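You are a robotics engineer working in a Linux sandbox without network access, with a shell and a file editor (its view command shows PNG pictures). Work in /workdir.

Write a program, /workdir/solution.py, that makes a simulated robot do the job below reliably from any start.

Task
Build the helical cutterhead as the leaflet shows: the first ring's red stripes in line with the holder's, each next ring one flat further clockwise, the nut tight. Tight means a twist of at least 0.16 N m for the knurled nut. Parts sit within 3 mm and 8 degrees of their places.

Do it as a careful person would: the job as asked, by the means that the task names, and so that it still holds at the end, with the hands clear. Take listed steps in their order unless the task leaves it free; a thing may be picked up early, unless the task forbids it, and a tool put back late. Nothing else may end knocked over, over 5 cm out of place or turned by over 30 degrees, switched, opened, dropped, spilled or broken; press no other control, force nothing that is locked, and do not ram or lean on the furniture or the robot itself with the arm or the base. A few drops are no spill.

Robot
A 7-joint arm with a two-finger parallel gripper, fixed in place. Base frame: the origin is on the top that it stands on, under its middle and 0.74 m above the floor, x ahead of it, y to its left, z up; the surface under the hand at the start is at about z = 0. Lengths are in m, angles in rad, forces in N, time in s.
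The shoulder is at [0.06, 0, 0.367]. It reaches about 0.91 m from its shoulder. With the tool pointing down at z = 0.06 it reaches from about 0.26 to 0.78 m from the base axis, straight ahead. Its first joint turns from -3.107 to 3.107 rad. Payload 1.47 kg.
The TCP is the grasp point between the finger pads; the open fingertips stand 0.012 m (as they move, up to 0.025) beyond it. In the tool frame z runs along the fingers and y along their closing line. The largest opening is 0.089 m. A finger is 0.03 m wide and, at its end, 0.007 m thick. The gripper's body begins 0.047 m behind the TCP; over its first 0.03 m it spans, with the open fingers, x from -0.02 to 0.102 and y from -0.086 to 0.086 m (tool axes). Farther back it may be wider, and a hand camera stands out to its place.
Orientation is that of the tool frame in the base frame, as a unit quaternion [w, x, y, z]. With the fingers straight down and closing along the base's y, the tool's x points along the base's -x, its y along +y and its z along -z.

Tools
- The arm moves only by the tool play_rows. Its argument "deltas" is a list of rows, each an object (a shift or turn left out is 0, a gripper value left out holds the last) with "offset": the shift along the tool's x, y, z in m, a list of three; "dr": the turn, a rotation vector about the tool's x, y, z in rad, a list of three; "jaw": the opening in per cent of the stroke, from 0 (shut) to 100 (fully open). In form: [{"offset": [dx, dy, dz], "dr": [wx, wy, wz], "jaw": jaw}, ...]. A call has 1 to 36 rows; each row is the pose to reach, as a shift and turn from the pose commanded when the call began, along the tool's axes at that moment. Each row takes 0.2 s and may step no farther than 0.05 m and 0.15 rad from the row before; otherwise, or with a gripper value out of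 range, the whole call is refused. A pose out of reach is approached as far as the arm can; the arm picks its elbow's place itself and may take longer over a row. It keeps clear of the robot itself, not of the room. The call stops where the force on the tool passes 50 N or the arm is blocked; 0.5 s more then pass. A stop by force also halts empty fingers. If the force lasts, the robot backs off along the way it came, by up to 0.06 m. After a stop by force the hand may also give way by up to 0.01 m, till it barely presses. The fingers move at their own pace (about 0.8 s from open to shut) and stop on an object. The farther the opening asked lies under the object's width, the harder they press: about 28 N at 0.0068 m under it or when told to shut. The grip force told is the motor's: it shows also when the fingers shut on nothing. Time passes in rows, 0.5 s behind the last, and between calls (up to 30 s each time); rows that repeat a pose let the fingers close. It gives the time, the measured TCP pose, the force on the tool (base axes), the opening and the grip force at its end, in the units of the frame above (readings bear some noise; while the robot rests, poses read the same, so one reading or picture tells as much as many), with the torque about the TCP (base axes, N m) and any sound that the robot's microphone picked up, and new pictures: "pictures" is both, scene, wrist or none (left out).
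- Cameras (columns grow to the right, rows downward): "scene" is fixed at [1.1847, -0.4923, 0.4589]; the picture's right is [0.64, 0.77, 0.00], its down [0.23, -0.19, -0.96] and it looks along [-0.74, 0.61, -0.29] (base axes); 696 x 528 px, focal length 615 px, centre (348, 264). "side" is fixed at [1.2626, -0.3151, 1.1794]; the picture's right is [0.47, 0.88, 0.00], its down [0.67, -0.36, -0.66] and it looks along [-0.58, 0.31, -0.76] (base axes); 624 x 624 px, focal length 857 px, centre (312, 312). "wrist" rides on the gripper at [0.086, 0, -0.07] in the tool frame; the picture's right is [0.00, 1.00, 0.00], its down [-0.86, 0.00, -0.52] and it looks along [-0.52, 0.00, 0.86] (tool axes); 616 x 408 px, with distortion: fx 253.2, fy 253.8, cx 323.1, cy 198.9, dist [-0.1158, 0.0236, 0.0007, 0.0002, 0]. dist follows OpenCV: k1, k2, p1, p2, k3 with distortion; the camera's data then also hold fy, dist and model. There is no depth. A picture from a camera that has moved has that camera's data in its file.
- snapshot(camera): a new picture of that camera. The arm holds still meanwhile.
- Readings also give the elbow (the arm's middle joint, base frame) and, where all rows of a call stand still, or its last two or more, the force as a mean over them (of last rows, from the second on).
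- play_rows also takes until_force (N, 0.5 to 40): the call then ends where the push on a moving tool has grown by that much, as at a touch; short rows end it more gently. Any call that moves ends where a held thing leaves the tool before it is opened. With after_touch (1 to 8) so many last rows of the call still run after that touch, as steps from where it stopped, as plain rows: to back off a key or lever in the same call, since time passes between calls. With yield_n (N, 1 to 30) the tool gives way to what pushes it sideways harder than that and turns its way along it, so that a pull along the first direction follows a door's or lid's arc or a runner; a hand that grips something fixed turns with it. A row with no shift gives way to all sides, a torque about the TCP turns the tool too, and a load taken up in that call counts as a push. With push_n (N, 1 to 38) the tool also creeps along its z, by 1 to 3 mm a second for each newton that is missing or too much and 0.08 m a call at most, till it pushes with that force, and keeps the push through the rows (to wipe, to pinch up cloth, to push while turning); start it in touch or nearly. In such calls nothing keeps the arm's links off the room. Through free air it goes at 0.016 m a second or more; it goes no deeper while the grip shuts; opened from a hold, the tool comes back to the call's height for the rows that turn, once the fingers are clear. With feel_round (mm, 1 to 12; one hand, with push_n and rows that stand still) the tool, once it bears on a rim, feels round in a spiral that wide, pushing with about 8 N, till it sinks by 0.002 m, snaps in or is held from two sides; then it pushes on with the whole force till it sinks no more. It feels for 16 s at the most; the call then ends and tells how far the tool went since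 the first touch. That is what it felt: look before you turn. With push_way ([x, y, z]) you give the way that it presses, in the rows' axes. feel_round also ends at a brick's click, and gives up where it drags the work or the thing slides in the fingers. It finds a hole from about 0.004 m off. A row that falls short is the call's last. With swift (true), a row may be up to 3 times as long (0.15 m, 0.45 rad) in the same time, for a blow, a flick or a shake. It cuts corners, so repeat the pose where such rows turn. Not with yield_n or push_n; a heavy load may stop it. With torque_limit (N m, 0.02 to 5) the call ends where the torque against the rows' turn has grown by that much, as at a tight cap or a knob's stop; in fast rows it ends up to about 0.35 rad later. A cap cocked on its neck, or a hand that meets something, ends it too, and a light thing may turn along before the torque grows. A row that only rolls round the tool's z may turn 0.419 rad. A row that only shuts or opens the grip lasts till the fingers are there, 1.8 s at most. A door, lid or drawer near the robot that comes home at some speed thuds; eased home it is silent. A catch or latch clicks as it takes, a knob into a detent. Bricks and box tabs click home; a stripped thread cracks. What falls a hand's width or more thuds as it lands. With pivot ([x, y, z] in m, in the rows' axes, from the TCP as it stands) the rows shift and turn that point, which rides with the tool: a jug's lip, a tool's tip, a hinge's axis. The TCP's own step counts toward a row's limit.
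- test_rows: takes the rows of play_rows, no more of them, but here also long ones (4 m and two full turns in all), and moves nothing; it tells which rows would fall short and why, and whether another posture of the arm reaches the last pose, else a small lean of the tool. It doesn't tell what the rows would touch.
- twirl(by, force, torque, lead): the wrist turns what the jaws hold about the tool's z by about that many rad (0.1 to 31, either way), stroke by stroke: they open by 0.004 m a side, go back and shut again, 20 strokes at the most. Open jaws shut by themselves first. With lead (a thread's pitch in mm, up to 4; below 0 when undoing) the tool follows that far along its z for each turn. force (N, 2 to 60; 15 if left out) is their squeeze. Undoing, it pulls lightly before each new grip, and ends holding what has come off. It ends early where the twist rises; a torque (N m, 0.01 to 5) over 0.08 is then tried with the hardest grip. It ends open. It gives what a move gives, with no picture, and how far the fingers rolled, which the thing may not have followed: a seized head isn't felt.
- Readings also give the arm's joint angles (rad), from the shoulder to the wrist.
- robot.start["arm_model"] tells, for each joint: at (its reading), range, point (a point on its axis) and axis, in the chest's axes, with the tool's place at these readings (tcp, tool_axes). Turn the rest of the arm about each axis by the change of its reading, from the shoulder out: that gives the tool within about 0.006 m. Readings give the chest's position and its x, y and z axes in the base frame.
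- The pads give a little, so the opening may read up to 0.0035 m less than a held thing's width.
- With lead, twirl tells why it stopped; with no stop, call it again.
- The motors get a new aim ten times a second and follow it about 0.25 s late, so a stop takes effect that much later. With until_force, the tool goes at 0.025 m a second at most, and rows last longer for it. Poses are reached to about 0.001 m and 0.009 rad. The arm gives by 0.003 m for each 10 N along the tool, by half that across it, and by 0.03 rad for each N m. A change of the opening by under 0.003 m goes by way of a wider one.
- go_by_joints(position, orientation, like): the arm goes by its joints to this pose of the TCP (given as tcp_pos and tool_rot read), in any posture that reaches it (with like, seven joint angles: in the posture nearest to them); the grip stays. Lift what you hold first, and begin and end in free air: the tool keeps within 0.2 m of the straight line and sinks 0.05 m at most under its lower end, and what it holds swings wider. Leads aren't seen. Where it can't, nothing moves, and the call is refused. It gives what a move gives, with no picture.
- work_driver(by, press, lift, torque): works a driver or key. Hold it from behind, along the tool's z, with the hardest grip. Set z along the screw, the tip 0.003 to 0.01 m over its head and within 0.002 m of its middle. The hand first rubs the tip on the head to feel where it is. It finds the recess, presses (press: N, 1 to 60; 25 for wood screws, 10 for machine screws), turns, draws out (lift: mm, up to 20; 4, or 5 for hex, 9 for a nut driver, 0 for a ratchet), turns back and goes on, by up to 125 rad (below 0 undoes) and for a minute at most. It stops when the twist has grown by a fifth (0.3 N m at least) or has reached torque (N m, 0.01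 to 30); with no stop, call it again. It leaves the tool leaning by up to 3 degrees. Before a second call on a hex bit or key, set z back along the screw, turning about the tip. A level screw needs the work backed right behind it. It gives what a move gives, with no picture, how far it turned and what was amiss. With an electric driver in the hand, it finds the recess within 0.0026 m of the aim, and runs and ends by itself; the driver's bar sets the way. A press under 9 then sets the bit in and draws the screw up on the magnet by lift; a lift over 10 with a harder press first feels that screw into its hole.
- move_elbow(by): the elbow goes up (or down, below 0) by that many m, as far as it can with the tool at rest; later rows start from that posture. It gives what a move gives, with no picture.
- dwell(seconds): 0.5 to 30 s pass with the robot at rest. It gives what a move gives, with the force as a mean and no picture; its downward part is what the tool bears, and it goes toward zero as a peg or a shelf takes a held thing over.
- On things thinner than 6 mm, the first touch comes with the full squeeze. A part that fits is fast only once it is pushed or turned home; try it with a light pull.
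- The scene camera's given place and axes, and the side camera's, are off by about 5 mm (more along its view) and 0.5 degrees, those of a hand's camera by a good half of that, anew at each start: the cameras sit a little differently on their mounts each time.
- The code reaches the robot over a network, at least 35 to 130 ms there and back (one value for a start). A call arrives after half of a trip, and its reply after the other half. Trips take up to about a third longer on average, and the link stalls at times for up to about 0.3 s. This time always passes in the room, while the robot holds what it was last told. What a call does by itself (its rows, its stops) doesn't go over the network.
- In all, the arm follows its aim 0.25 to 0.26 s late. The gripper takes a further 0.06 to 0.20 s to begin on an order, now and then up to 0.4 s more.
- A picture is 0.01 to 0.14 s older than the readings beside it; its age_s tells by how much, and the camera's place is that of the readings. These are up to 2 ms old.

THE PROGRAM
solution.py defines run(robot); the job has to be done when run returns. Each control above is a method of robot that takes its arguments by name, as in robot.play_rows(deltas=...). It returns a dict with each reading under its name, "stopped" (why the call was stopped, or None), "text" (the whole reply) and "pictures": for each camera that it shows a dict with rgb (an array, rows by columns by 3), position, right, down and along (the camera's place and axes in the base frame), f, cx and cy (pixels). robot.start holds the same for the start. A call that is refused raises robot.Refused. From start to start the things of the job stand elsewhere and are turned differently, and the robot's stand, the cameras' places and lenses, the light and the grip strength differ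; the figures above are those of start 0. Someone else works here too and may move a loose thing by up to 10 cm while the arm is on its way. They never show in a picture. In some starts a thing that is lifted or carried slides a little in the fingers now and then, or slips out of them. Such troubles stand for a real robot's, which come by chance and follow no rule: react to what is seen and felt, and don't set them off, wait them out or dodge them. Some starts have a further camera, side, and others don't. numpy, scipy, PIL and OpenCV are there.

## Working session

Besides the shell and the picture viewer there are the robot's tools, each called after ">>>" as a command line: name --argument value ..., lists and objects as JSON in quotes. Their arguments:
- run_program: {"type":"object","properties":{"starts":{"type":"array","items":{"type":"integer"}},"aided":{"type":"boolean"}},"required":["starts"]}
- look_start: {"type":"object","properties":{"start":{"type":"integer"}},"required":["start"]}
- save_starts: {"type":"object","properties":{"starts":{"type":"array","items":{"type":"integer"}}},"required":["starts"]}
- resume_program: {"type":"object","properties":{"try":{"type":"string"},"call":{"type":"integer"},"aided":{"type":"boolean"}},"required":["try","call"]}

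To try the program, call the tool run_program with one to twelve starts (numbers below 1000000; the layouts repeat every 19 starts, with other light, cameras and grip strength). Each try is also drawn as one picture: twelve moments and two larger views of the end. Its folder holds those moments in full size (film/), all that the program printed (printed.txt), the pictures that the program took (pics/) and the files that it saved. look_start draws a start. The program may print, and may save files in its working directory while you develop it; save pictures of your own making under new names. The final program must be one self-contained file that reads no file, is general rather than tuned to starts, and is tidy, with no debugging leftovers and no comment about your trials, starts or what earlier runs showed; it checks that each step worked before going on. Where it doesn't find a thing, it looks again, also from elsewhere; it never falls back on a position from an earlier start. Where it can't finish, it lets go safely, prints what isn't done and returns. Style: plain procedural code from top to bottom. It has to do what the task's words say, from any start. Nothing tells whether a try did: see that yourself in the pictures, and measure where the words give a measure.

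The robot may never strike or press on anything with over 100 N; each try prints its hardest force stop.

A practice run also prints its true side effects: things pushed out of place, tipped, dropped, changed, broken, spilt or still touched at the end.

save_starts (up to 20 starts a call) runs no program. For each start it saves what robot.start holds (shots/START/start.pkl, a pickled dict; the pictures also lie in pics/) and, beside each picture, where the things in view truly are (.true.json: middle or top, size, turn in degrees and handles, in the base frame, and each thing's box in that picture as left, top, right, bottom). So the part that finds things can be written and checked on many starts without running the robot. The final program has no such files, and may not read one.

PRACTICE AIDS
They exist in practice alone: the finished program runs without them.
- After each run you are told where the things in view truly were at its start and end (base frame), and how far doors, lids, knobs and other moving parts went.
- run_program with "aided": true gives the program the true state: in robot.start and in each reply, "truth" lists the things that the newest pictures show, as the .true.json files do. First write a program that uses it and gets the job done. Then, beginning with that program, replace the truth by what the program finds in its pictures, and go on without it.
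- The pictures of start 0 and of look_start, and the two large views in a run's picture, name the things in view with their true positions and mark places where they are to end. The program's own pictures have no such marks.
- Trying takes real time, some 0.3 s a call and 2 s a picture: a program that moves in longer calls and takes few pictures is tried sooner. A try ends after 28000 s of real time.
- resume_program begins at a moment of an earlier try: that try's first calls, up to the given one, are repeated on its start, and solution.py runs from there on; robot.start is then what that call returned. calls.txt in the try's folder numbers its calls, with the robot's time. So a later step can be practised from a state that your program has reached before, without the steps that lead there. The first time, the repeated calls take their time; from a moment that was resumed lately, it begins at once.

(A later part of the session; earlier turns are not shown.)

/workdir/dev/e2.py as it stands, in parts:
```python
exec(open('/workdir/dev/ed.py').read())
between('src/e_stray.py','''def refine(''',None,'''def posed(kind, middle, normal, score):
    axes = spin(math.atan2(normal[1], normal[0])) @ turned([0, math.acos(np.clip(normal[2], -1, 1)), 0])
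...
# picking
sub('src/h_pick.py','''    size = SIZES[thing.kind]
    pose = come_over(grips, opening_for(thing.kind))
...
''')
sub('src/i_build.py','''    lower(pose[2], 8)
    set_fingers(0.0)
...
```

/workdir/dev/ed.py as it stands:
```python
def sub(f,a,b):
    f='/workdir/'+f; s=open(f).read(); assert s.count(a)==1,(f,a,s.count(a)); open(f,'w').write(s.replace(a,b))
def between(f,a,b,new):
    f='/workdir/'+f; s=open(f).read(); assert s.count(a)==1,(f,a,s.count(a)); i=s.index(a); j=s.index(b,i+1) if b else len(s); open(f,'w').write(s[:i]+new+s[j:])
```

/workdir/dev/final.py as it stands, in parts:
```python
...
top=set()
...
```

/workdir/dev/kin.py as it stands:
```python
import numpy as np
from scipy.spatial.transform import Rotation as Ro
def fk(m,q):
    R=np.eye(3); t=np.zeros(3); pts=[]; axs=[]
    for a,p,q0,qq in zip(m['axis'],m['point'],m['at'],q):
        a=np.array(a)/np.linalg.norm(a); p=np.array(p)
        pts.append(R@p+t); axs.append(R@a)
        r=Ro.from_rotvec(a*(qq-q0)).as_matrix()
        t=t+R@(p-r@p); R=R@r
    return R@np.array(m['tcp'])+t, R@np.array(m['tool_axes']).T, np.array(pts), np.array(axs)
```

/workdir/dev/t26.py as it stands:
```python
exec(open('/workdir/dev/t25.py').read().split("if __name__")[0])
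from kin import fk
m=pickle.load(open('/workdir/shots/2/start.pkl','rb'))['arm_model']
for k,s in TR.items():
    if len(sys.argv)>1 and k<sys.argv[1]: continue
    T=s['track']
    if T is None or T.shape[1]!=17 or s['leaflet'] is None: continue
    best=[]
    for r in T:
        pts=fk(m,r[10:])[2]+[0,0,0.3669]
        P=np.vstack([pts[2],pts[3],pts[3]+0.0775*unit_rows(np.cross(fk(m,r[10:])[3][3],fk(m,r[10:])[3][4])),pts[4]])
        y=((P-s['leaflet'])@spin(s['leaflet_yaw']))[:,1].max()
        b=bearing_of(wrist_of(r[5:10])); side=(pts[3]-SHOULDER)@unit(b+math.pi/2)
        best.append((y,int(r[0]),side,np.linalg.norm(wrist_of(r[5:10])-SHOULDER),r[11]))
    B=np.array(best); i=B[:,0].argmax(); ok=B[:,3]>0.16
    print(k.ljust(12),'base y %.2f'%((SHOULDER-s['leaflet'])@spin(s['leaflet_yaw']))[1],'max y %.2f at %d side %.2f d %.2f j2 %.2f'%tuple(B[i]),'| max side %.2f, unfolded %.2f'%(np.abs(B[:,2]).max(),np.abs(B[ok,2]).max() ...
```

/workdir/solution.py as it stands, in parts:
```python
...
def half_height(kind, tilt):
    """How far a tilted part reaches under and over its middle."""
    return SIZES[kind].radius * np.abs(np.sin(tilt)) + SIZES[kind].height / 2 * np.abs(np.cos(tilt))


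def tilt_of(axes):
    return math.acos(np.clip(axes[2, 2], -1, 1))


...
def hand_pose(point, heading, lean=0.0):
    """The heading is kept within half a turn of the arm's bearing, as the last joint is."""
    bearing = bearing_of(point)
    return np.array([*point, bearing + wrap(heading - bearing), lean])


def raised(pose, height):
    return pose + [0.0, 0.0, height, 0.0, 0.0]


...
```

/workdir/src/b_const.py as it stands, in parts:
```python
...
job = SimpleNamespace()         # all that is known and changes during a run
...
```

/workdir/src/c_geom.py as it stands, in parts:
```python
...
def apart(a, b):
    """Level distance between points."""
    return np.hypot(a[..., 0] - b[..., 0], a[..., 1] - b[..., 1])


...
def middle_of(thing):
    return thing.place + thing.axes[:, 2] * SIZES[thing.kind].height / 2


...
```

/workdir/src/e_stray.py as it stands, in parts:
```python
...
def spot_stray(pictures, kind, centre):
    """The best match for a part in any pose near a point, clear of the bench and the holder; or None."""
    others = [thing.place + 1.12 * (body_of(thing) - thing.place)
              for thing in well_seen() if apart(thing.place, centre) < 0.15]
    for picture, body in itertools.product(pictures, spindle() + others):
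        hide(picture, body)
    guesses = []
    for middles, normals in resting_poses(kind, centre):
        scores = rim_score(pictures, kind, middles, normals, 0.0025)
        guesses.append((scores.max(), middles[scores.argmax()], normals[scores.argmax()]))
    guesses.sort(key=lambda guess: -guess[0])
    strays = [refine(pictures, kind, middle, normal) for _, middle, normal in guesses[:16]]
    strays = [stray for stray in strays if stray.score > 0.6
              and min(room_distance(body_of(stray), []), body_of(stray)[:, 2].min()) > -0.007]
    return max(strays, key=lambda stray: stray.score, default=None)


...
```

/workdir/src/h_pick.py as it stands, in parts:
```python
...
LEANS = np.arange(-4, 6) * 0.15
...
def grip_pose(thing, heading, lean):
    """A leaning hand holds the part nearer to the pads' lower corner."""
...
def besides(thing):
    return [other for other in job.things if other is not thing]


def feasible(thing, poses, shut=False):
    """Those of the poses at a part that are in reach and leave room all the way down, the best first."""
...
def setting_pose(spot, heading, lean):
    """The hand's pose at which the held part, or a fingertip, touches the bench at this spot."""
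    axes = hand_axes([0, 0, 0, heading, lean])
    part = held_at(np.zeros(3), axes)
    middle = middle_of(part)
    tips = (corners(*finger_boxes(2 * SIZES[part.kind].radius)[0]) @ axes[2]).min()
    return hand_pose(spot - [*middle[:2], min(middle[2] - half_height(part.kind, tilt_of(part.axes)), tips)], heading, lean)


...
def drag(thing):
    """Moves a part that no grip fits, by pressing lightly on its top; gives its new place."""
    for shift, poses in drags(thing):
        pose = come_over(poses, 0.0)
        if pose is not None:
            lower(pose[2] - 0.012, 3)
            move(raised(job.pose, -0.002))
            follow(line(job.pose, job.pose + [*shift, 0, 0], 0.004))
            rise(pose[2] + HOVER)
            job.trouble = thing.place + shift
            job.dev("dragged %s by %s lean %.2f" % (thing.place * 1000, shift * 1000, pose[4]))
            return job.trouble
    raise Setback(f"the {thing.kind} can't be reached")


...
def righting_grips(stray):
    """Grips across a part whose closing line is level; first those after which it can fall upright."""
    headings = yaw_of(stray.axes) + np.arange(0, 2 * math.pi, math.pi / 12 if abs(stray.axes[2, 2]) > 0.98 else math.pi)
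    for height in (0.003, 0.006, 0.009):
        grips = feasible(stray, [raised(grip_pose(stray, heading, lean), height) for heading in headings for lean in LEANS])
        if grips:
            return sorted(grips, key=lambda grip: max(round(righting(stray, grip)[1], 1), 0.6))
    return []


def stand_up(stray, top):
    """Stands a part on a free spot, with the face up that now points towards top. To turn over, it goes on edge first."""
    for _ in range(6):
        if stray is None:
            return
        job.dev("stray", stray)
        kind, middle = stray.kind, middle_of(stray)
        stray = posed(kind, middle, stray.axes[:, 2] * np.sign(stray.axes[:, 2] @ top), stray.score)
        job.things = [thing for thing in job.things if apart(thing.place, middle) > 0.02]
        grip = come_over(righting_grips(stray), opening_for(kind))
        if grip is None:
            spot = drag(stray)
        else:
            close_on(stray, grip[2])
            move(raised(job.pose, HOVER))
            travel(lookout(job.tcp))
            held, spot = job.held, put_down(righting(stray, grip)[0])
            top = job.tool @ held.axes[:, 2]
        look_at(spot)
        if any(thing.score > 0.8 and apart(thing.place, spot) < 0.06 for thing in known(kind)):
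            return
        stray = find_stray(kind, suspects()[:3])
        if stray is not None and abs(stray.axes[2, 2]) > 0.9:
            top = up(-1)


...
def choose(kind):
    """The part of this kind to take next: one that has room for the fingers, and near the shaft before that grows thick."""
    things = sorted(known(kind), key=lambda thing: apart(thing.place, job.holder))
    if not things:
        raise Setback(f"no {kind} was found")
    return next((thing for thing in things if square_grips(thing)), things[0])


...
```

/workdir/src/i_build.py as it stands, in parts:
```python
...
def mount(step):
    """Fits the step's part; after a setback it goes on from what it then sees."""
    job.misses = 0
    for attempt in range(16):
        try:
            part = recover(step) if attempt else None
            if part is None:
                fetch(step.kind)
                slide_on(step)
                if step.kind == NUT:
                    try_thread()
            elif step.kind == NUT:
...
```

>>> run_program --starts '[2,7,11,18]' --aided true

```text
start 2: the program ran to its end; ended at 606 s after 453 calls; force stops 0; side effects: none; picture: runs/025_start2/film.png
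truly, at the start (base frame, m): cutter ring middle [0.677, -0.289, 0.008], turned -99.0 degrees; cutter ring middle [0.585, -0.322, 0.008], turned -173.0 degrees; cutter ring middle [0.742, -0.428, 0.008], turned -93.0 degrees; cutter ring middle [0.375, -0.384, 0.008], turned 36.0 degrees; cutter ring middle [0.65, -0.458, 0.008], turned 140.0 degrees; cutter ring middle [0.58, -0.625, 0.008], turned -154.0 degrees; cutter ring middle [0.468, -0.48, 0.008], turned -42.0 degrees; end collar middle [0.299, -0.095, 0.005], turned -156.0 degrees; ball bearing middle [0.533, -0.086, 0.005], turned 139.0 degrees; bearing housing middle [0.362, 0.083, 0.007], turned 133.0 degrees; drive pulley middle [0.302, -0.262, 0.012], turned -52.0 degrees; knurled nut middle [0.209, -0.07, 0.007], turned -175.0 degrees
truly, at the end (base frame, m): cutter ring middle [0.677, -0.289, 0.008], turned -99.0 degrees; cutter ring middle [0.585, -0.322, 0.008], turned -173.0 degrees; cutter ring middle [0.742, -0.428, 0.008], turned -93.0 degrees; cutter ring middle [0.375, -0.384, 0.008], turned 36.0 degrees; cutter ring middle [0.65, -0.458, 0.008], turned 140.0 degrees; cutter ring middle [0.58, -0.625, 0.008], turned -154.0 degrees; cutter ring middle [0.468, -0.48, 0.008], turned -42.0 degrees; end collar middle [0.57, -0.22, 0.005], turned -117.0 degrees; ball bearing middle [0.533, -0.086, 0.005], turned 139.0 degrees; bearing housing middle [0.362, 0.083, 0.007], turned 133.0 degrees; drive pulley middle [0.43, -0.119, 0.012], turned 78.0 degrees; knurled nut middle [0.34, -0.049, 0.007], turned -158.0 degrees
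The cutterhead is built.
real 427 s, cpu 39 s, robot 606 s, calls 453

start 7: the program ran to its end; ended at 863 s after 457 calls; force stops 0; side effects: none; picture: runs/025_start7/film.png
truly, at the start (base frame, m): cutter ring middle [0.589, 0.165, 0.008], turned 73.0 degrees; cutter ring middle [0.369, 0.06, 0.008], turned 63.0 degrees; cutter ring middle [0.166, 0.199, 0.008], turned 123.0 degrees; cutter ring middle [0.344, 0.236, 0.008], turned -95.0 degrees; cutter ring middle [0.284, 0.122, 0.008], turned -12.0 degrees; cutter ring middle [0.144, 0.329, 0.008], turned -93.0 degrees; cutter ring middle [0.244, 0.284, 0.008], turned 179.0 degrees; end collar middle [0.713, 0.125, 0.005], turned -36.0 degrees; ball bearing middle [0.455, 0.067, 0.005], turned 105.0 degrees; bearing housing middle [0.653, 0.333, 0.007], turned -45.0 degrees; drive pulley middle [0.764, 0.331, 0.012], turned -163.0 degrees; knurled nut middle [0.54, 0.359, 0.007], turned 29.0 degrees; leaflet middle [0.493, 0.511, 0.133], turned 2.0 degrees
truly, at the end (base frame, m): cutter ring middle [0.589, 0.165, 0.008], turned 73.0 degrees; cutter ring middle [0.369, 0.06, 0.008], turned 63.0 degrees; cutter ring middle [0.166, 0.199, 0.008], turned 123.0 degrees; cutter ring middle [0.344, 0.236, 0.008], turned -95.0 degrees; cutter ring middle [0.284, 0.122, 0.008], turned -12.0 degrees; cutter ring middle [0.144, 0.329, 0.008], turned -93.0 degrees; cutter ring middle [0.244, 0.284, 0.008], turned 179.0 degrees; end collar middle [0.331, 0.329, 0.005], turned -36.0 degrees; ball bearing middle [0.455, 0.067, 0.005], turned 105.0 degrees; bearing housing middle [0.653, 0.333, 0.007], turned -45.0 degrees; drive pulley middle [0.571, 0.24, 0.012], turned -101.0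 degrees; knurled nut middle [0.641, 0.06, 0.007], turned 141.0 degrees
The cutterhead is built.
real 575 s, cpu 94 s, robot 864 s, calls 457

start 11: the program ran to its end; ended at 394 s after 221 calls; force stops 0; side effects: none; picture: runs/025_start11/film.png
truly, at the start (base frame, m): cutter ring middle [0.407, 0.113, 0.008], turned 177.0 degrees; cutter ring middle [0.396, -0.045, 0.008], turned 1.0 degrees; cutter ring middle [0.223, 0.083, 0.008], turned 137.0 degrees; cutter ring middle [0.581, 0.271, 0.008], turned 22.0 degrees; cutter ring middle [0.321, 0.06, 0.008], turned -19.0 degrees; cutter ring middle [0.244, 0.219, 0.008], turned -134.0 degrees; cutter ring middle [0.35, 0.213, 0.008], turned -64.0 degrees; end collar middle [0.706, 0.009, 0.005], turned -20.0 degrees; ball bearing middle [0.729, 0.173, 0.005], turned -105.0 degrees; bearing housing middle [0.576, 0.043, 0.007], turned 166.0 degrees; drive pulley middle [0.779, -0.099, 0.012], turned 19.0 degrees; knurled nut middle [0.684, 0.09, 0.007], turned 5.0 degrees
truly, at the end (base frame, m): cutter ring middle [0.407, 0.113, 0.008], turned 177.0 degrees; cutter ring middle [0.396, -0.045, 0.008], turned 1.0 degrees; cutter ring middle [0.223, 0.083, 0.008], turned 137.0 degrees; cutter ring middle [0.581, 0.271, 0.008], turned 22.0 degrees; cutter ring middle [0.321, 0.06, 0.008], turned -19.0 degrees; cutter ring middle [0.244, 0.219, 0.008], turned -134.0 degrees; cutter ring middle [0.35, 0.213, 0.008], turned -64.0 degrees; end collar middle [0.5, -0.03, 0.005], turned -54.0 degrees; ball bearing middle [0.729, 0.173, 0.005], turned -105.0 degrees; bearing housing middle [0.576, 0.043, 0.007], turned 166.0 degrees; drive pulley middle [0.671, -0.1, 0.012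], turned -109.0 degrees; knurled nut middle [0.57, -0.11, 0.007], turned -16.0 degrees
The cutterhead is built.
real 279 s, cpu 38 s, robot 394 s, calls 221

start 18: the program ran to its end; ended at 576 s after 345 calls; force stops 0; side effects: none; picture: runs/025_start18/film.png
truly, at the start (base frame, m): cutter ring middle [0.559, 0.06, 0.008], turned -166.0 degrees; cutter ring middle [0.357, 0.053, 0.008], turned 25.0 degrees; cutter ring middle [0.206, 0.255, 0.008], turned 156.0 degrees; cutter ring middle [0.444, 0.455, 0.008], turned -165.0 degrees; cutter ring middle [0.257, 0.337, 0.008], turned 2.0 degrees; cutter ring middle [0.12, 0.331, 0.008], turned 62.0 degrees; cutter ring middle [0.344, 0.437, 0.008], turned 180.0 degrees; end collar middle [0.675, 0.028, 0.005], turned -135.0 degrees; ball bearing middle [0.674, 0.349, 0.005], turned 144.0 degrees; bearing housing middle [0.591, 0.261, 0.007], turned -34.0 degrees; drive pulley middle [0.737, 0.442, 0.012], turned 91.0 degrees; knurled nut middle [0.681, 0.188, 0.007], turned -150.0 degrees
truly, at the end (base frame, m): cutter ring middle [0.559, 0.06, 0.008], turned -166.0 degrees; cutter ring middle [0.357, 0.053, 0.008], turned 25.0 degrees; cutter ring middle [0.206, 0.255, 0.008], turned 156.0 degrees; cutter ring middle [0.444, 0.455, 0.008], turned -165.0 degrees; cutter ring middle [0.257, 0.337, 0.008], turned 2.0 degrees; cutter ring middle [0.12, 0.331, 0.008], turned 62.0 degrees; cutter ring middle [0.344, 0.437, 0.008], turned 180.0 degrees; end collar middle [0.549, 0.16, 0.005], turned 128.0 degrees; ball bearing middle [0.674, 0.349, 0.005], turned 144.0 degrees; bearing housing middle [0.591, 0.261, 0.007], turned -34.0 degrees; drive pulley middle [0.421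, 0.21, 0.012], turned -141.0 degrees; knurled nut middle [0.67, 0.1, 0.007], turned -164.0 degrees
The cutterhead is built.
real 403 s, cpu 48 s, robot 576 s, calls 345
```

```bash
cd /workdir && for s in 2 7 11 18; do echo == $s; grep -v "hover\| pre \| grip \|calibrated\|leaflet 0" runs/025_start$s/dev.txt | cut -c1-170; done; python3 dev/t26.py 025
```

```text
== 2
[42 68s] bench holder [ 445.1 -290.     0.1] 135.0 eye [-0.1 -0.5 -2.6] leaflet [119.  185.2  -1.5] 12
[47 82s] elbow [-0.653, -0.826, 0.232, 2.733, 0.194, 1.14, -0.178] F [-0.2  0.6  0.5] w 0.0887
   [48] text: out of reach, approached as far as the arm can: row 1 [-0.405, -0.799, 0.019, 2.733, 0.014, 1.126, -0.017]
[48 83s] elbow [-0.405, -0.799, 0.019, 2.733, 0.014, 1.126, -0.017] chest axes: [[1.0, 0.0, 0.0], [0.0, 1.0, 0.0], [0.0, 0.0, 1.0]] F [-0.6 -0.4 -0.3] w 0.0887
cannot set end collar
SET end collar [-87.8  -0.    0. ]
[114 170s] dragged [ 507.3 -351.4    0.1] by [ -0. -40.   0.] lean 0.00 F [-0.2  0.  -0.6] w 0.0004
FETCHED end collar attempt 0
exp setback the end collar isn't where it was seen
cannot set drive pulley
SET drive pulley [-91.   0.   0.]
[230 330s] dragged [ 510.  -353.6    0.1] by [-28.3 -28.3   0. ] lean 0.00 F [0.1 0.1 0. ] w 0.0002
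FETCHED drive pulley attempt 0
SET drive pulley [  0. -74.   0.]
[307 429s] dragged [ 497.9 -237.5    0.1] by [10.4 38.6  0. ] lean -0.45 F [ 0.4 -0.3  0.5] w 0.0000
FETCHED drive pulley attempt 0
   [362] text: out of reach, approached as far as the arm can: row 1 [-0.265, -0.874, -0.187, 2.777, -0.173, 1.098, 0.15]
[362 498s] elbow off the wall [-0.265, -0.874, -0.187, 2.777, -0.173, 1.098, 0.15] F [ 0.2  0.5 -0.3] w 0.0889
cannot set knurled nut
   [376] text: out of reach, approached as far as the arm can: row 1 [-0.314, -0.621, -0.22, 2.602, -0.138, 1.155, 0.159]
[376 516s] elbow off the wall [-0.314, -0.621, -0.22, 2.602, -0.138, 1.155, 0.159] F [-0.8 -0.1 -1.6] w 0.0299
[386 528s] elbow [-0.408, -0.913, -0.298, 2.82, -0.319, 0.977, 0.267] F [-0.3  0.1 -0.2] w 0.0886
   [387] text: out of reach, approached as far as the arm can: row 1 [-0.543, -0.887, -0.176, 2.824, -0.188, 0.951, 0.159]
[387 529s] elbow [-0.543, -0.887, -0.176, 2.824, -0.188, 0.951, 0.159] chest axes: [[1.0, 0.0, 0.0], [0.0, 1.0, 0.0], [0.0, 0.0, 1.0]] F [-0.3 -0.7  0. ] w 0.0886
cannot set knurled nut
   [414] text: out of reach, approached as far as the arm can: row 1 [-0.215, -0.773, -0.23, 2.702, -0.185, 1.138, 0.169]
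[414 562s] elbow off the wall [-0.215, -0.773, -0.23, 2.702, -0.185, 1.138, 0.169] F [-0.3  0.3 -0.3] w 0.0886
   [416] text: out of reach, approached as far as the arm can: row 1 [-0.232, -0.88, -0.22, 2.775, -0.201, 1.098, 0.176]
[416 563s] elbow off the wall [-0.232, -0.88, -0.22, 2.775, -0.201, 1.098, 0.176] F [-0.6  0.  -0.4] w 0.0886
   [419] text: out of reach, approached as far as the arm can: row 1 [-0.232, -0.88, -0.218, 2.777, -0.199, 1.098, 0.178]
[419 566s] elbow off the wall [-0.232, -0.88, -0.218, 2.777, -0.199, 1.098, 0.178] F [ 0.9 -0.2  0.2] w 0.0886
[419 566s] elbow [-0.232, -0.88, -0.218, 2.777, -0.199, 1.098, 0.178] F [ 0.9 -0.2  0.2] w 0.0886
   [420] text: out of reach, approached as far as the arm can: row 1 [-0.232, -0.88, -0.218, 2.777, -0.199, 1.098, 0.178]
[420 567s] elbow [-0.232, -0.88, -0.218, 2.777, -0.199, 1.098, 0.178] chest axes: [[1.0, 0.0, 0.0], [0.0, 1.0, 0.0], [0.0, 0.0, 1.0]] F [ 0.6 -0.6 -0.2] w 0.0886
cannot set knurled nut
   [434] text: out of reach, approached as far as the arm can: row 1 [-0.145, -0.672, -0.202, 2.634, -0.138, 1.176, 0.159]
[434 585s] elbow off the wall [-0.145, -0.672, -0.202, 2.634, -0.138, 1.176, 0.159] F [ 0.   0.5 -0.4] w 0.0300
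   [436] text: out of reach, approached as far as the arm can: row 1 [-0.019, -0.663, -0.136, 2.635, -0.089, 1.162, 0.084]
[436 587s] elbow off the wall [-0.019, -0.663, -0.136, 2.635, -0.089, 1.162, 0.084] F [ 0.4  0.8 -0.4] w 0.0300
   [445] text: out of reach, approached as far as the arm can: row 1 [0.03, -0.733, -0.173, 2.686, -0.136, 1.124, 0.131]
[445 598s] elbow off the wall [0.03, -0.733, -0.173, 2.686, -0.136, 1.124, 0.131] F [-0.9 -0.2  0.6] w 0.0885
   [447] text: out of reach, approached as far as the arm can: row 1 [0.042, -0.806, -0.188, 2.74, -0.162, 1.082, 0.148]
[447 600s] elbow off the wall [0.042, -0.806, -0.188, 2.74, -0.162, 1.082, 0.148] F [ 1.1 -0.7 -0.2] w 0.0885
The cutterhead is built.
   [451] text: out of reach, approached as far as the arm can: row 1 [0.042, -0.806, -0.188, 2.74, -0.162, 1.082, 0.148]
[451 604s] elbow off the wall [0.042, -0.806, -0.188, 2.74, -0.162, 1.082, 0.148] F [0.4 0.2 0.7] w 0.0885
   [453] text: out of reach, approached as far as the arm can: row 1 [0.042, -0.806, -0.188, 2.74, -0.162, 1.082, 0.148]
[453 606s] elbow off the wall [0.042, -0.806, -0.188, 2.74, -0.162, 1.082, 0.148] F [-0.2  0.  -0.1] w 0.0885
real 427 s, cpu 39 s, robot 606 s, calls 453
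== 7
[28 56s] bench holder [480.3 239.9   0.1] 0.0 eye [2.  1.5 0.8] leaflet [ 14.9 171.6   0.9] 12
SET end collar [-30.   70.8   0. ]
[57 116s] dragged [451.2 311.3   0.1] by [-34.6  20.    0. ] lean 0.00 F [ 0.1  0.4 -0.6] w 0.0001
FETCHED end collar attempt 0
exp setback the end collar isn't where it was seen
SET drive pulley [-30.  74.   0.]
[132 248s] dragged [450.8 314.4   0.1] by [40.  0.  0.] lean -0.30 F [-0.5  0.   0.4] w 0.0000
[140 265s] track [0.7 2.9 4.5] 0.009 [0.483, 1.058, 0.166, 1.216, -0.161, 1.326, 0.035]
[141 266s] dragged [486.5 315.3   0.1] by [ 38.6 -10.4   0. ] lean -0.45 F [-0.2  0.2  0.2] w 0.0001
[150 285s] dragged [522.2 316.3   0.1] by [ 34.6 -20.    0. ] lean 0.15 F [ 0.2 -0.5  0.7] w 0.0002
[159 302s] dragged [553.1 316.9   0.1] by [ 28.3 -28.3   0. ] lean 0.15 F [ 0.   0.4 -0.7] w 0.0002
setback the drive pulley can't be taken from above
FETCHED drive pulley attempt 1
[196 356s] track [-4.4  2.9 -0.3] 0.004 [0.284, 0.709, 0.173, 1.838, -0.192, 0.613, 0.401]
SET drive pulley [91. -0.  0.]
[210 383s] dragged [486.5 315.3   0.1] by [-10.4  38.6   0. ] lean -0.45 F [ 0.  -0.5  0.1] w 0.0000
[219 403s] dragged [486.5 315.3   0.1] by [-10.4  38.6   0. ] lean -0.45 F [ 0.2 -0.3 -0.3] w 0.0000
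[228 420s] dragged [486.5 315.3   0.1] by [-10.4  38.6   0. ] lean -0.45 F [-0.9 -0.4  1.1] w 0.0000
[237 440s] dragged [486.5 315.3   0.1] by [-10.4  38.6   0. ] lean -0.45 F [ 0.2  0.1 -0.5] w 0.0000
setback the drive pulley can't be taken from above
[250 463s] dragged [486.5 315.3   0.1] by [-10.4  38.6   0. ] lean -0.45 F [ 0.4  0.3 -0.2] w 0.0000
[259 483s] dragged [486.5 315.3   0.1] by [-10.4  38.6   0. ] lean -0.45 F [-1.2 -0.1 -1. ] w 0.0000
[268 503s] dragged [486.5 315.3   0.1] by [-10.4  38.6   0. ] lean -0.45 F [ 0.  -0.4  0.6] w 0.0001
[277 521s] dragged [486.5 315.3   0.1] by [-10.4  38.6   0. ] lean -0.45 F [-0.5  0.4 -1. ] w 0.0001
setback the drive pulley can't be taken from above
[291 549s] elbow [-0.099, 0.492, 0.859, 1.56, -0.351, 1.401, 0.239] F [-0.5  0.6 -1. ] w 0.0886
   [292] text: out of reach, approached as far as the arm can: row 1 [0.464, 0.363, 0.131, 1.569, -0.044, 1.356, 0.033]
[292 550s] elbow [0.464, 0.363, 0.131, 1.569, -0.044, 1.356, 0.033] chest axes: [[1.0, 0.0, 0.0], [0.0, 1.0, 0.0], [0.0, 0.0, 1.0]] F [-1.5  0.7  0.5] w 0.0886
[296 556s] looked [476.2 353.9   0. ] [] F [-0.2 -0.7  0.1] w 0.0886
[310 582s] looked [435.3 269.9   0. ] [np.float64(0.66)] F [-1.2 -0.2 -0.4] w 0.0886
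[321 607s] track [-2.6  0.8 -4.3] 0.005 [-0.051, 0.602, 0.504, 1.639, -0.295, 1.134, 0.194]
[324 610s] looked [525.3 269.9   0. ] [np.float64(0.66), np.float64(0.71)] F [ 0.3 -0.1  0.1] w 0.0886
[324 610s] stray drive pulley [506.7 284.4  24.1] yaw 90 score 0.71 tl 90 rel 0.00 lean 0.26 err [-64.2  56.4  12.1] tilt 0 yaw -169.1
[331 629s] dragged [506.7 284.4  24.1] by [ 28.3 -28.3   0. ] lean -0.45 F [-1.  -0.3 -0.1] w 0.0000
[342 654s] dragged [486.5 315.3   0.1] by [-10.4  38.6   0. ] lean -0.45 F [-0.2 -0.5 -0.4] w 0.0001
[345 662s] elbow [0.168, 0.724, 0.724, 1.169, -0.293, 1.82, 0.384] F [ 0.1  0.7 -0.3] w 0.0000
   [346] text: out of reach, approached as far as the arm can: row 1 [0.464, 0.63, 0.22, 1.175, -0.037, 1.789, 0.213]
[346 664s] elbow [0.464, 0.63, 0.22, 1.175, -0.037, 1.789, 0.213] chest axes: [[1.0, 0.0, 0.0], [0.0, 1.0, 0.0], [0.0, 0.0, 1.0]] F [ 0.3 -0.4 -0.4] w 0.0000
[352 673s] dragged [486.5 315.3   0.1] by [-10.4  38.6   0. ] lean -0.45 F [ 0.1 -0.2  0.6] w 0.0000
[361 692s] dragged [486.5 315.3   0.1] by [-10.4  38.6   0. ] lean -0.45 F [-0.3  0.4  1.4] w 0.0001
[370 710s] dragged [486.5 315.3   0.1] by [-10.4  38.6   0. ] lean -0.45 F [-0.1  0.4  1.2] w 0.0000
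setback the drive pulley can't be taken from above
[383 734s] dragged [486.5 315.3   0.1] by [-10.4  38.6   0. ] lean -0.45 F [1.5 0.3 0.2] w 0.0001
[392 752s] dragged [486.5 315.3   0.1] by [-10.4  38.6   0. ] lean -0.45 F [-1.2 -0.4  0.5] w 0.0000
[401 770s] dragged [486.5 315.3   0.1] by [-10.4  38.6   0. ] lean -0.45 F [ 0.3  0.3 -0.2] w 0.0001
[410 790s] dragged [486.5 315.3   0.1] by [-10.4  38.6   0. ] lean -0.45 F [-1.   0.1 -0.8] w 0.0000
setback the drive pulley can't be taken from above
cannot set knurled nut
cannot set knurled nut
The cutterhead is built.
real 575 s, cpu 94 s, robot 864 s, calls 457
== 11
[28 58s] bench holder [530.1 140.2   0.5] 0.0 eye [ 2.5  1.2 -0.3] leaflet [-13.3 185.1  -0.7] 12
SET end collar [-30.   70.8   0. ]
[57 120s] dragged [500.1 211.3   0.5] by [-28.3  28.3   0. ] lean 0.00 F [-0.6  0.2  0.9] w 0.0000
FETCHED end collar attempt 0
exp setback the end collar isn't where it was seen
exp setback the drive pulley isn't where it was seen
SET drive pulley [91.  0.  0.]
[142 268s] dragged [621.  141.1   0.5] by [ 10.4 -38.6   0. ] lean 0.00 F [-0.8  0.3  0.4] w 0.0000
FETCHED drive pulley attempt 0
[172 321s] elbow [0.325, 0.634, -0.712, 1.325, 0.408, 1.332, -0.223] F [-0.2  0.3 -0.7] w 0.0501
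   [173] text: out of reach, approached as far as the arm can: row 1 [0.216, 0.586, -0.541, 1.33, 0.3, 1.306, -0.166]
[173 322s] elbow [0.216, 0.586, -0.541, 1.33, 0.3, 1.306, -0.166] chest axes: [[1.0, 0.0, 0.0], [0.0, 1.0, 0.0], [0.0, 0.0, 1.0]] F [-0.3 -0.1 -0.2] w 0.0501
cannot set knurled nut
cannot set knurled nut
The cutterhead is built.
real 279 s, cpu 38 s, robot 394 s, calls 221
== 18
[28 56s] bench holder [479.9 339.9   0.1] -0.0 eye [ 1.5 -0.2  2.3] leaflet [  6.9 185.    0.5] 12
cannot set end collar
SET end collar [87.8 -0.   0. ]
[76 149s] dragged [569.5 340.4   0.1] by [ 28.3 -28.3   0. ] lean 0.00 F [-1.6 -0.7 -0.2] w 0.0000
FETCHED end collar attempt 0
   [106 203s] play_rows: stopped in row 10: the held thing left the tool; the commanded pose is now the measured one
   [106] text: heard: thud [0.391, -0.079, -0.084, 2.155, -0.009, 1.059, 0.024]
setback stopped in row 10: the held thing left the tool; the commanded pose is now the measured one
[112 212s] elbow [-0.335, -0.386, 0.724, 2.431, 0.377, 0.768, -0.279] F [-0.7 -1.   0.2] w 0.0890
   [113] text: out of reach, approached as far as the arm can: row 1 [-0.117, -0.332, 0.52, 2.438, 0.246, 0.742, -0.182]
[113 213s] elbow [-0.117, -0.332, 0.52, 2.438, 0.246, 0.742, -0.182] chest axes: [[1.0, 0.0, 0.0], [0.0, 1.0, 0.0], [0.0, 0.0, 1.0]] F [-0.2 -0.1  0.5] w 0.0890
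FETCHED end collar attempt 1
   [126 233s] play_rows: stopped in row 7: the held thing left the tool; the commanded pose is now the measured one
   [126] text: heard: thud [-0.134, 0.431, 0.363, 2.417, -0.445, 0.349, 0.323]
setback stopped in row 7: the held thing left the tool; the commanded pose is now the measured one
[129 237s] elbow [-0.157, -0.63, 0.421, 2.655, 0.358, 0.838, -0.278] F [ 0.2 -0.2 -0.2] w 0.0891
   [130] text: out of reach, approached as far as the arm can: row 1 [-0.024, -0.6, 0.298, 2.66, 0.25, 0.815, -0.194]
[130 238s] elbow [-0.024, -0.6, 0.298, 2.66, 0.25, 0.815, -0.194] chest axes: [[1.0, 0.0, 0.0], [0.0, 1.0, 0.0], [0.0, 0.0, 1.0]] F [ 0.3  0.3 -0.3] w 0.0891
[133 242s] elbow [-0.414, -0.719, 0.646, 2.639, 0.571, 0.908, -0.445] F [-0.4  0.   0. ] w 0.0891
   [134] text: out of reach, approached as far as the arm can: row 1 [0.147, -0.585, 0.136, 2.667, 0.11, 0.791, -0.087]
[134 244s] elbow [0.147, -0.585, 0.136, 2.667, 0.11, 0.791, -0.087] chest axes: [[1.0, 0.0, 0.0], [0.0, 1.0, 0.0], [0.0, 0.0, 1.0]] F [ 0.2 -0.3  0.2] w 0.0891
FETCHED end collar attempt 2
exp setback the end collar isn't where it was seen
   [190 333s] play_rows: stopped in row 2: the held thing left the tool; the commanded pose is now the measured one
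exp setback stopped in row 2: the held thing left the tool; the commanded pose is now the measured one
SET drive pulley [-91.   0.   0.]
[215 378s] elbow [0.133, -0.445, 0.632, 2.496, 0.398, 0.78, -0.304] F [ 0.1 -1.   1.2] w 0.0888
   [216] text: out of reach, approached as far as the arm can: row 1 [0.295, -0.405, 0.482, 2.501, 0.291, 0.756, -0.225]
[216 379s] elbow [0.295, -0.405, 0.482, 2.501, 0.291, 0.756, -0.225] chest axes: [[1.0, 0.0, 0.0], [0.0, 1.0, 0.0], [0.0, 0.0, 1.0]] F [0.3 0.4 0.4] w 0.0888
[226 398s] dragged [389.8 339.8   0.1] by [-28.3 -28.3   0. ] lean 0.00 F [-0.5  0.   0.3] w 0.0001
[227 401s] elbow [0.29, -0.574, 0.482, 2.611, 0.38, 0.813, -0.29] F [ 0.7  0.9 -0.8] w 0.0888
   [228] text: out of reach, approached as far as the arm can: row 1 [0.445, -0.538, 0.34, 2.616, 0.262, 0.789, -0.201]
[228 402s] elbow [0.445, -0.538, 0.34, 2.616, 0.262, 0.789, -0.201] chest axes: [[1.0, 0.0, 0.0], [0.0, 1.0, 0.0], [0.0, 0.0, 1.0]] F [-0.3  0.1 -0.9] w 0.0888
[245 428s] elbow [0.379, -0.922, 0.3, 2.827, 0.326, 0.963, -0.262] F [ 0.3 -0.3 -0.3] w 0.0890
   [246] text: out of reach, approached as far as the arm can: row 1 [0.513, -0.894, 0.176, 2.831, 0.19, 0.937, -0.152]
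[246 429s] elbow [0.513, -0.894, 0.176, 2.831, 0.19, 0.937, -0.152] chest axes: [[1.0, 0.0, 0.0], [0.0, 1.0, 0.0], [0.0, 0.0, 1.0]] F [0.2 0.1 0.2] w 0.0890
FETCHED drive pulley attempt 0
   [258 444s] play_rows: stopped in row 2: the held thing left the tool; the commanded pose is now the measured one
setback stopped in row 2: the held thing left the tool; the commanded pose is now the measured one
[265 454s] elbow [1.028, -0.902, -0.311, 2.815, -0.335, 0.958, 0.274] F [-0.2 -0.3  0.9] w 0.0884
   [266] text: out of reach, approached as far as the arm can: row 1 [0.89, -0.876, -0.187, 2.822, -0.201, 0.93, 0.168]
[266 455s] elbow [0.89, -0.876, -0.187, 2.822, -0.201, 0.93, 0.168] chest axes: [[1.0, 0.0, 0.0], [0.0, 1.0, 0.0], [0.0, 0.0, 1.0]] F [ 1.2 -0.3 -0.1] w 0.0884
FETCHED drive pulley attempt 1
cannot set knurled nut
cannot set knurled nut
cannot set knurled nut
The cutterhead is built.
real 403 s, cpu 48 s, robot 576 s, calls 345
025_start11  base y -0.31 max y -0.08 at 23 side -0.01 d 0.42 j2 0.04 | max side 0.08, unfolded 0.08
025_start18  base y -0.52 max y -0.15 at 24 side -0.03 d 0.44 j2 0.38 | max side 0.13, unfolded 0.13
025_start2   base y -0.12 max y 0.04 at 446 side -0.05 d 0.26 j2 -0.81 | max side 0.08, unfolded 0.08
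025_start7   base y -0.40 max y 0.03 at 283 side -0.05 d 0.59 j2 0.70 | max side 0.09, unfolded 0.09
```

```bash
cd /workdir && python3 - <<'E'
import sys; sys.path.insert(0,'dev')
from ed import *
H='src/h_pick.py'
sub(H,'''            job.trouble = thing.place + shift
''','''            job.things, job.trouble = besides(thing), thing.place + shift
''')
sub(H,'''        job.things = [thing for thing in job.things if apart(thing.place, middle) > 0.02]
''','''        job.things = [thing for thing in job.things if apart(thing.place, middle) > 0.02]
        job.tried.append(middle)
''')
sub('src/e_stray.py','''    """The best match for a part in any pose near a point, clear of the bench and the holder; or None."""''',
'''    """The best match for a part in any pose near a point, clear of the holder and not yet tried twice; or None."""''')
sub('src/e_stray.py','''    strays = [stray for stray in strays if stray.score > 0.6
''','''    strays = [stray for stray in strays if stray.score > 0.6
              and sum(apart(middle_of(stray), place) < 0.008 for place in job.tried) < 2
''')
sub('src/i_build.py','''    job.misses = 0
    for attempt''','''    job.misses, job.tried = 0, []
    for attempt''')
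E
grep -n "tried" src/*.py; grep "hover\| pre " runs/025_start11/dev.txt | cut -c1-150 | head -20
```

```text
src/e_stray.py:73:    """The best match for a part in any pose near a point, clear of the holder and not yet tried twice; or None."""
src/e_stray.py:85:              and sum(apart(middle_of(stray), place) < 0.008 for place in job.tried) < 2
src/h_pick.py:239:        job.tried.append(middle)
src/i_build.py:149:    job.misses, job.tried = 0, []
[31 73s] hover end collar [706.3   8.9   0.5] yaw 0 score 0.91 tl 0 rel 0.00 lean 0.26 err [ 0.3 -0.1  0.5] tilt 0
[35 80s] pre end collar [707.    8.9   0.5] yaw 0 score 0.90 tl 0 rel -0.01 lean 0.00 err [ 1.  -0.1  0.5] tilt 0
[50 107s] hover end collar [500.1 211.3   0.5] yaw 0 score 0.92 tl 0 rel 0.00 lean 0.26 err [0.1 0.3 0.5] tilt 0
[59 124s] hover end collar [478.3 235.9   0.5] yaw 0 score 0.89 tl 0 rel -0.00 lean 0.26 err [ 0.3 -0.1  0.5] tilt 0
[63 132s] pre end collar [477.9 236.2   0.5] yaw 0 score 0.93 tl 0 rel 1.76 lean 0.00 err [-0.1  0.2  0.5] tilt 0
[79 160s] hover end collar [500.1 211.3   0.5] yaw 0 score 0.92 tl 0 rel 0.00 lean 0.26 err [  0.1 241.3   0.5] tilt 0
[83 168s] pre F [-0.1 -0.3  0.7] w 0.0548
[89 180s] hover drive pulley [778.7 -99.    0.5] yaw 20 score 0.99 tl 0 rel 0.00 lean 0.43 err [-0.3  0.   0.5] tilt 0 yaw 0.6
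[93 186s] pre drive pulley [778.6 -98.9   0.5] yaw 19 score 0.97 tl 0 rel 0.00 lean 0.15 err [-0.4  0.1  0.5] tilt 0 yaw -0.1
[106 206s] hover drive pulley [670.3 -99.3   0.5] yaw 18 score 0.99 tl 0 rel 0.00 lean 0.26 err [0.3 0.7 0.5] tilt 0 yaw 0.2
[110 212s] pre F [-0.1 -0.4  0.2] w 0.0607
[116 220s] hover drive pulley [734.1 -73.2   0.5] yaw 18 score 0.99 tl 0 rel 0.00 lean 0.31 err [0.1 0.8 0.5] tilt 0 yaw 0.9
[120 227s] pre drive pulley [734.1 -73.5   0.5] yaw 17 score 0.97 tl 0 rel 0.07 lean 0.00 err [0.1 0.5 0.5] tilt 0 yaw -0.4
[135 252s] hover drive pulley [621.  141.1   0.5] yaw 18 score 0.99 tl 0 rel -0.00 lean 0.26 err [0.  1.1 0.5] tilt 0 yaw -2.1
[144 272s] hover drive pulley [632.7 103.4   0.5] yaw 20 score 0.99 tl 0 rel -0.00 lean 0.26 err [-0.3  0.4  0.5] tilt 0 yaw 0.0
[148 282s] pre drive pulley [633.  102.6   0.5] yaw 19 score 1.00 tl 0 rel 1.93 lean 0.75 err [ 0.  -0.4  0.5] tilt 0 yaw -0.9
[162 306s] hover drive pulley [670.8   0.8   0.5] yaw -101 score 0.99 tl 0 rel 0.00 lean 0.26 err [-0.2  0.8  0.5] tilt 0 yaw -0.1
[166 312s] pre drive pulley [670.6   0.5   0.5] yaw -101 score 0.97 tl 0 rel -0.02 lean 0.00 err [-0.4  0.5  0.5] tilt 0 yaw 0.5
[182 336s] hover knurled nut [684.8  90.3   0.5] yaw 0 score 1.00 tl 0 rel -0.00 lean 0.26 err [ 0.8  0.3 -0. ] tilt 0
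[186 342s] pre knurled nut [684.3  89.8   0.5] yaw 0 score 0.96 tl 0 rel 0.03 lean 0.00 err [ 0.3 -0.2 -0. ] tilt 0
```

```bash
cd /workdir && python3 dev/final.py; awk 'length>120{print FILENAME": "FNR": "length}' solution.py; grep -c "job.dev\|_LOG" solution.py; wc -l solution.py; cp solution.py dev/clean_v2.py
```

```text
job attrs one-sided {}
1453 lines; longest 124 ; triple blanks 0 ; words []
solution.py: 1107: 124
solution.py: 1198: 124
solution.py: 1205: 122
solution.py: 1246: 124
0
1453 solution.py
```

```bash
cd /workdir && python3 - <<'E'
import sys; sys.path.insert(0,'dev')
from ed import *
H='src/h_pick.py'
sub(H,'''    return hand_pose(spot - [*middle[:2], min(middle[2] - half_height(part.kind, tilt_of(part.axes)), tips)], heading, lean)
''','''    lowest = min(middle[2] - half_height(part.kind, tilt_of(part.axes)), tips)
    return hand_pose(spot - [*middle[:2], lowest], heading, lean)
''')
sub(H,'''        grips = feasible(stray, [raised(grip_pose(stray, heading, lean), height) for heading in headings for lean in LEANS])
''','''        grips = feasible(stray, [raised(pose, height) for pose in poses])
''')
sub(H,'''    for height in (0.003, 0.006, 0.009):
''','''    poses = [grip_pose(stray, heading, lean) for heading in headings for lean in LEANS]
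    for height in (0.003, 0.006, 0.009):
''')
sub(H,'"""Stands a part on a free spot, with the face up that now points towards top. To turn over, it goes on edge first."""','"""Stands a part on a free spot, with the face up that now points to top. To turn over, it goes on edge first."""')
sub(H,'"""The part of this kind to take next: one that has room for the fingers, and near the shaft before that grows thick."""','"""The part to take next: one that has room for the fingers, and near the shaft before that grows thick."""')
E
python3 dev/final.py; cp solution.py dev/clean_v2.py; python3 dev/t33.py | grep -c "NONE\|SETBACK"
```

```text
job attrs one-sided {}
1455 lines; longest 120 ; triple blanks 0 ; words []
0
```

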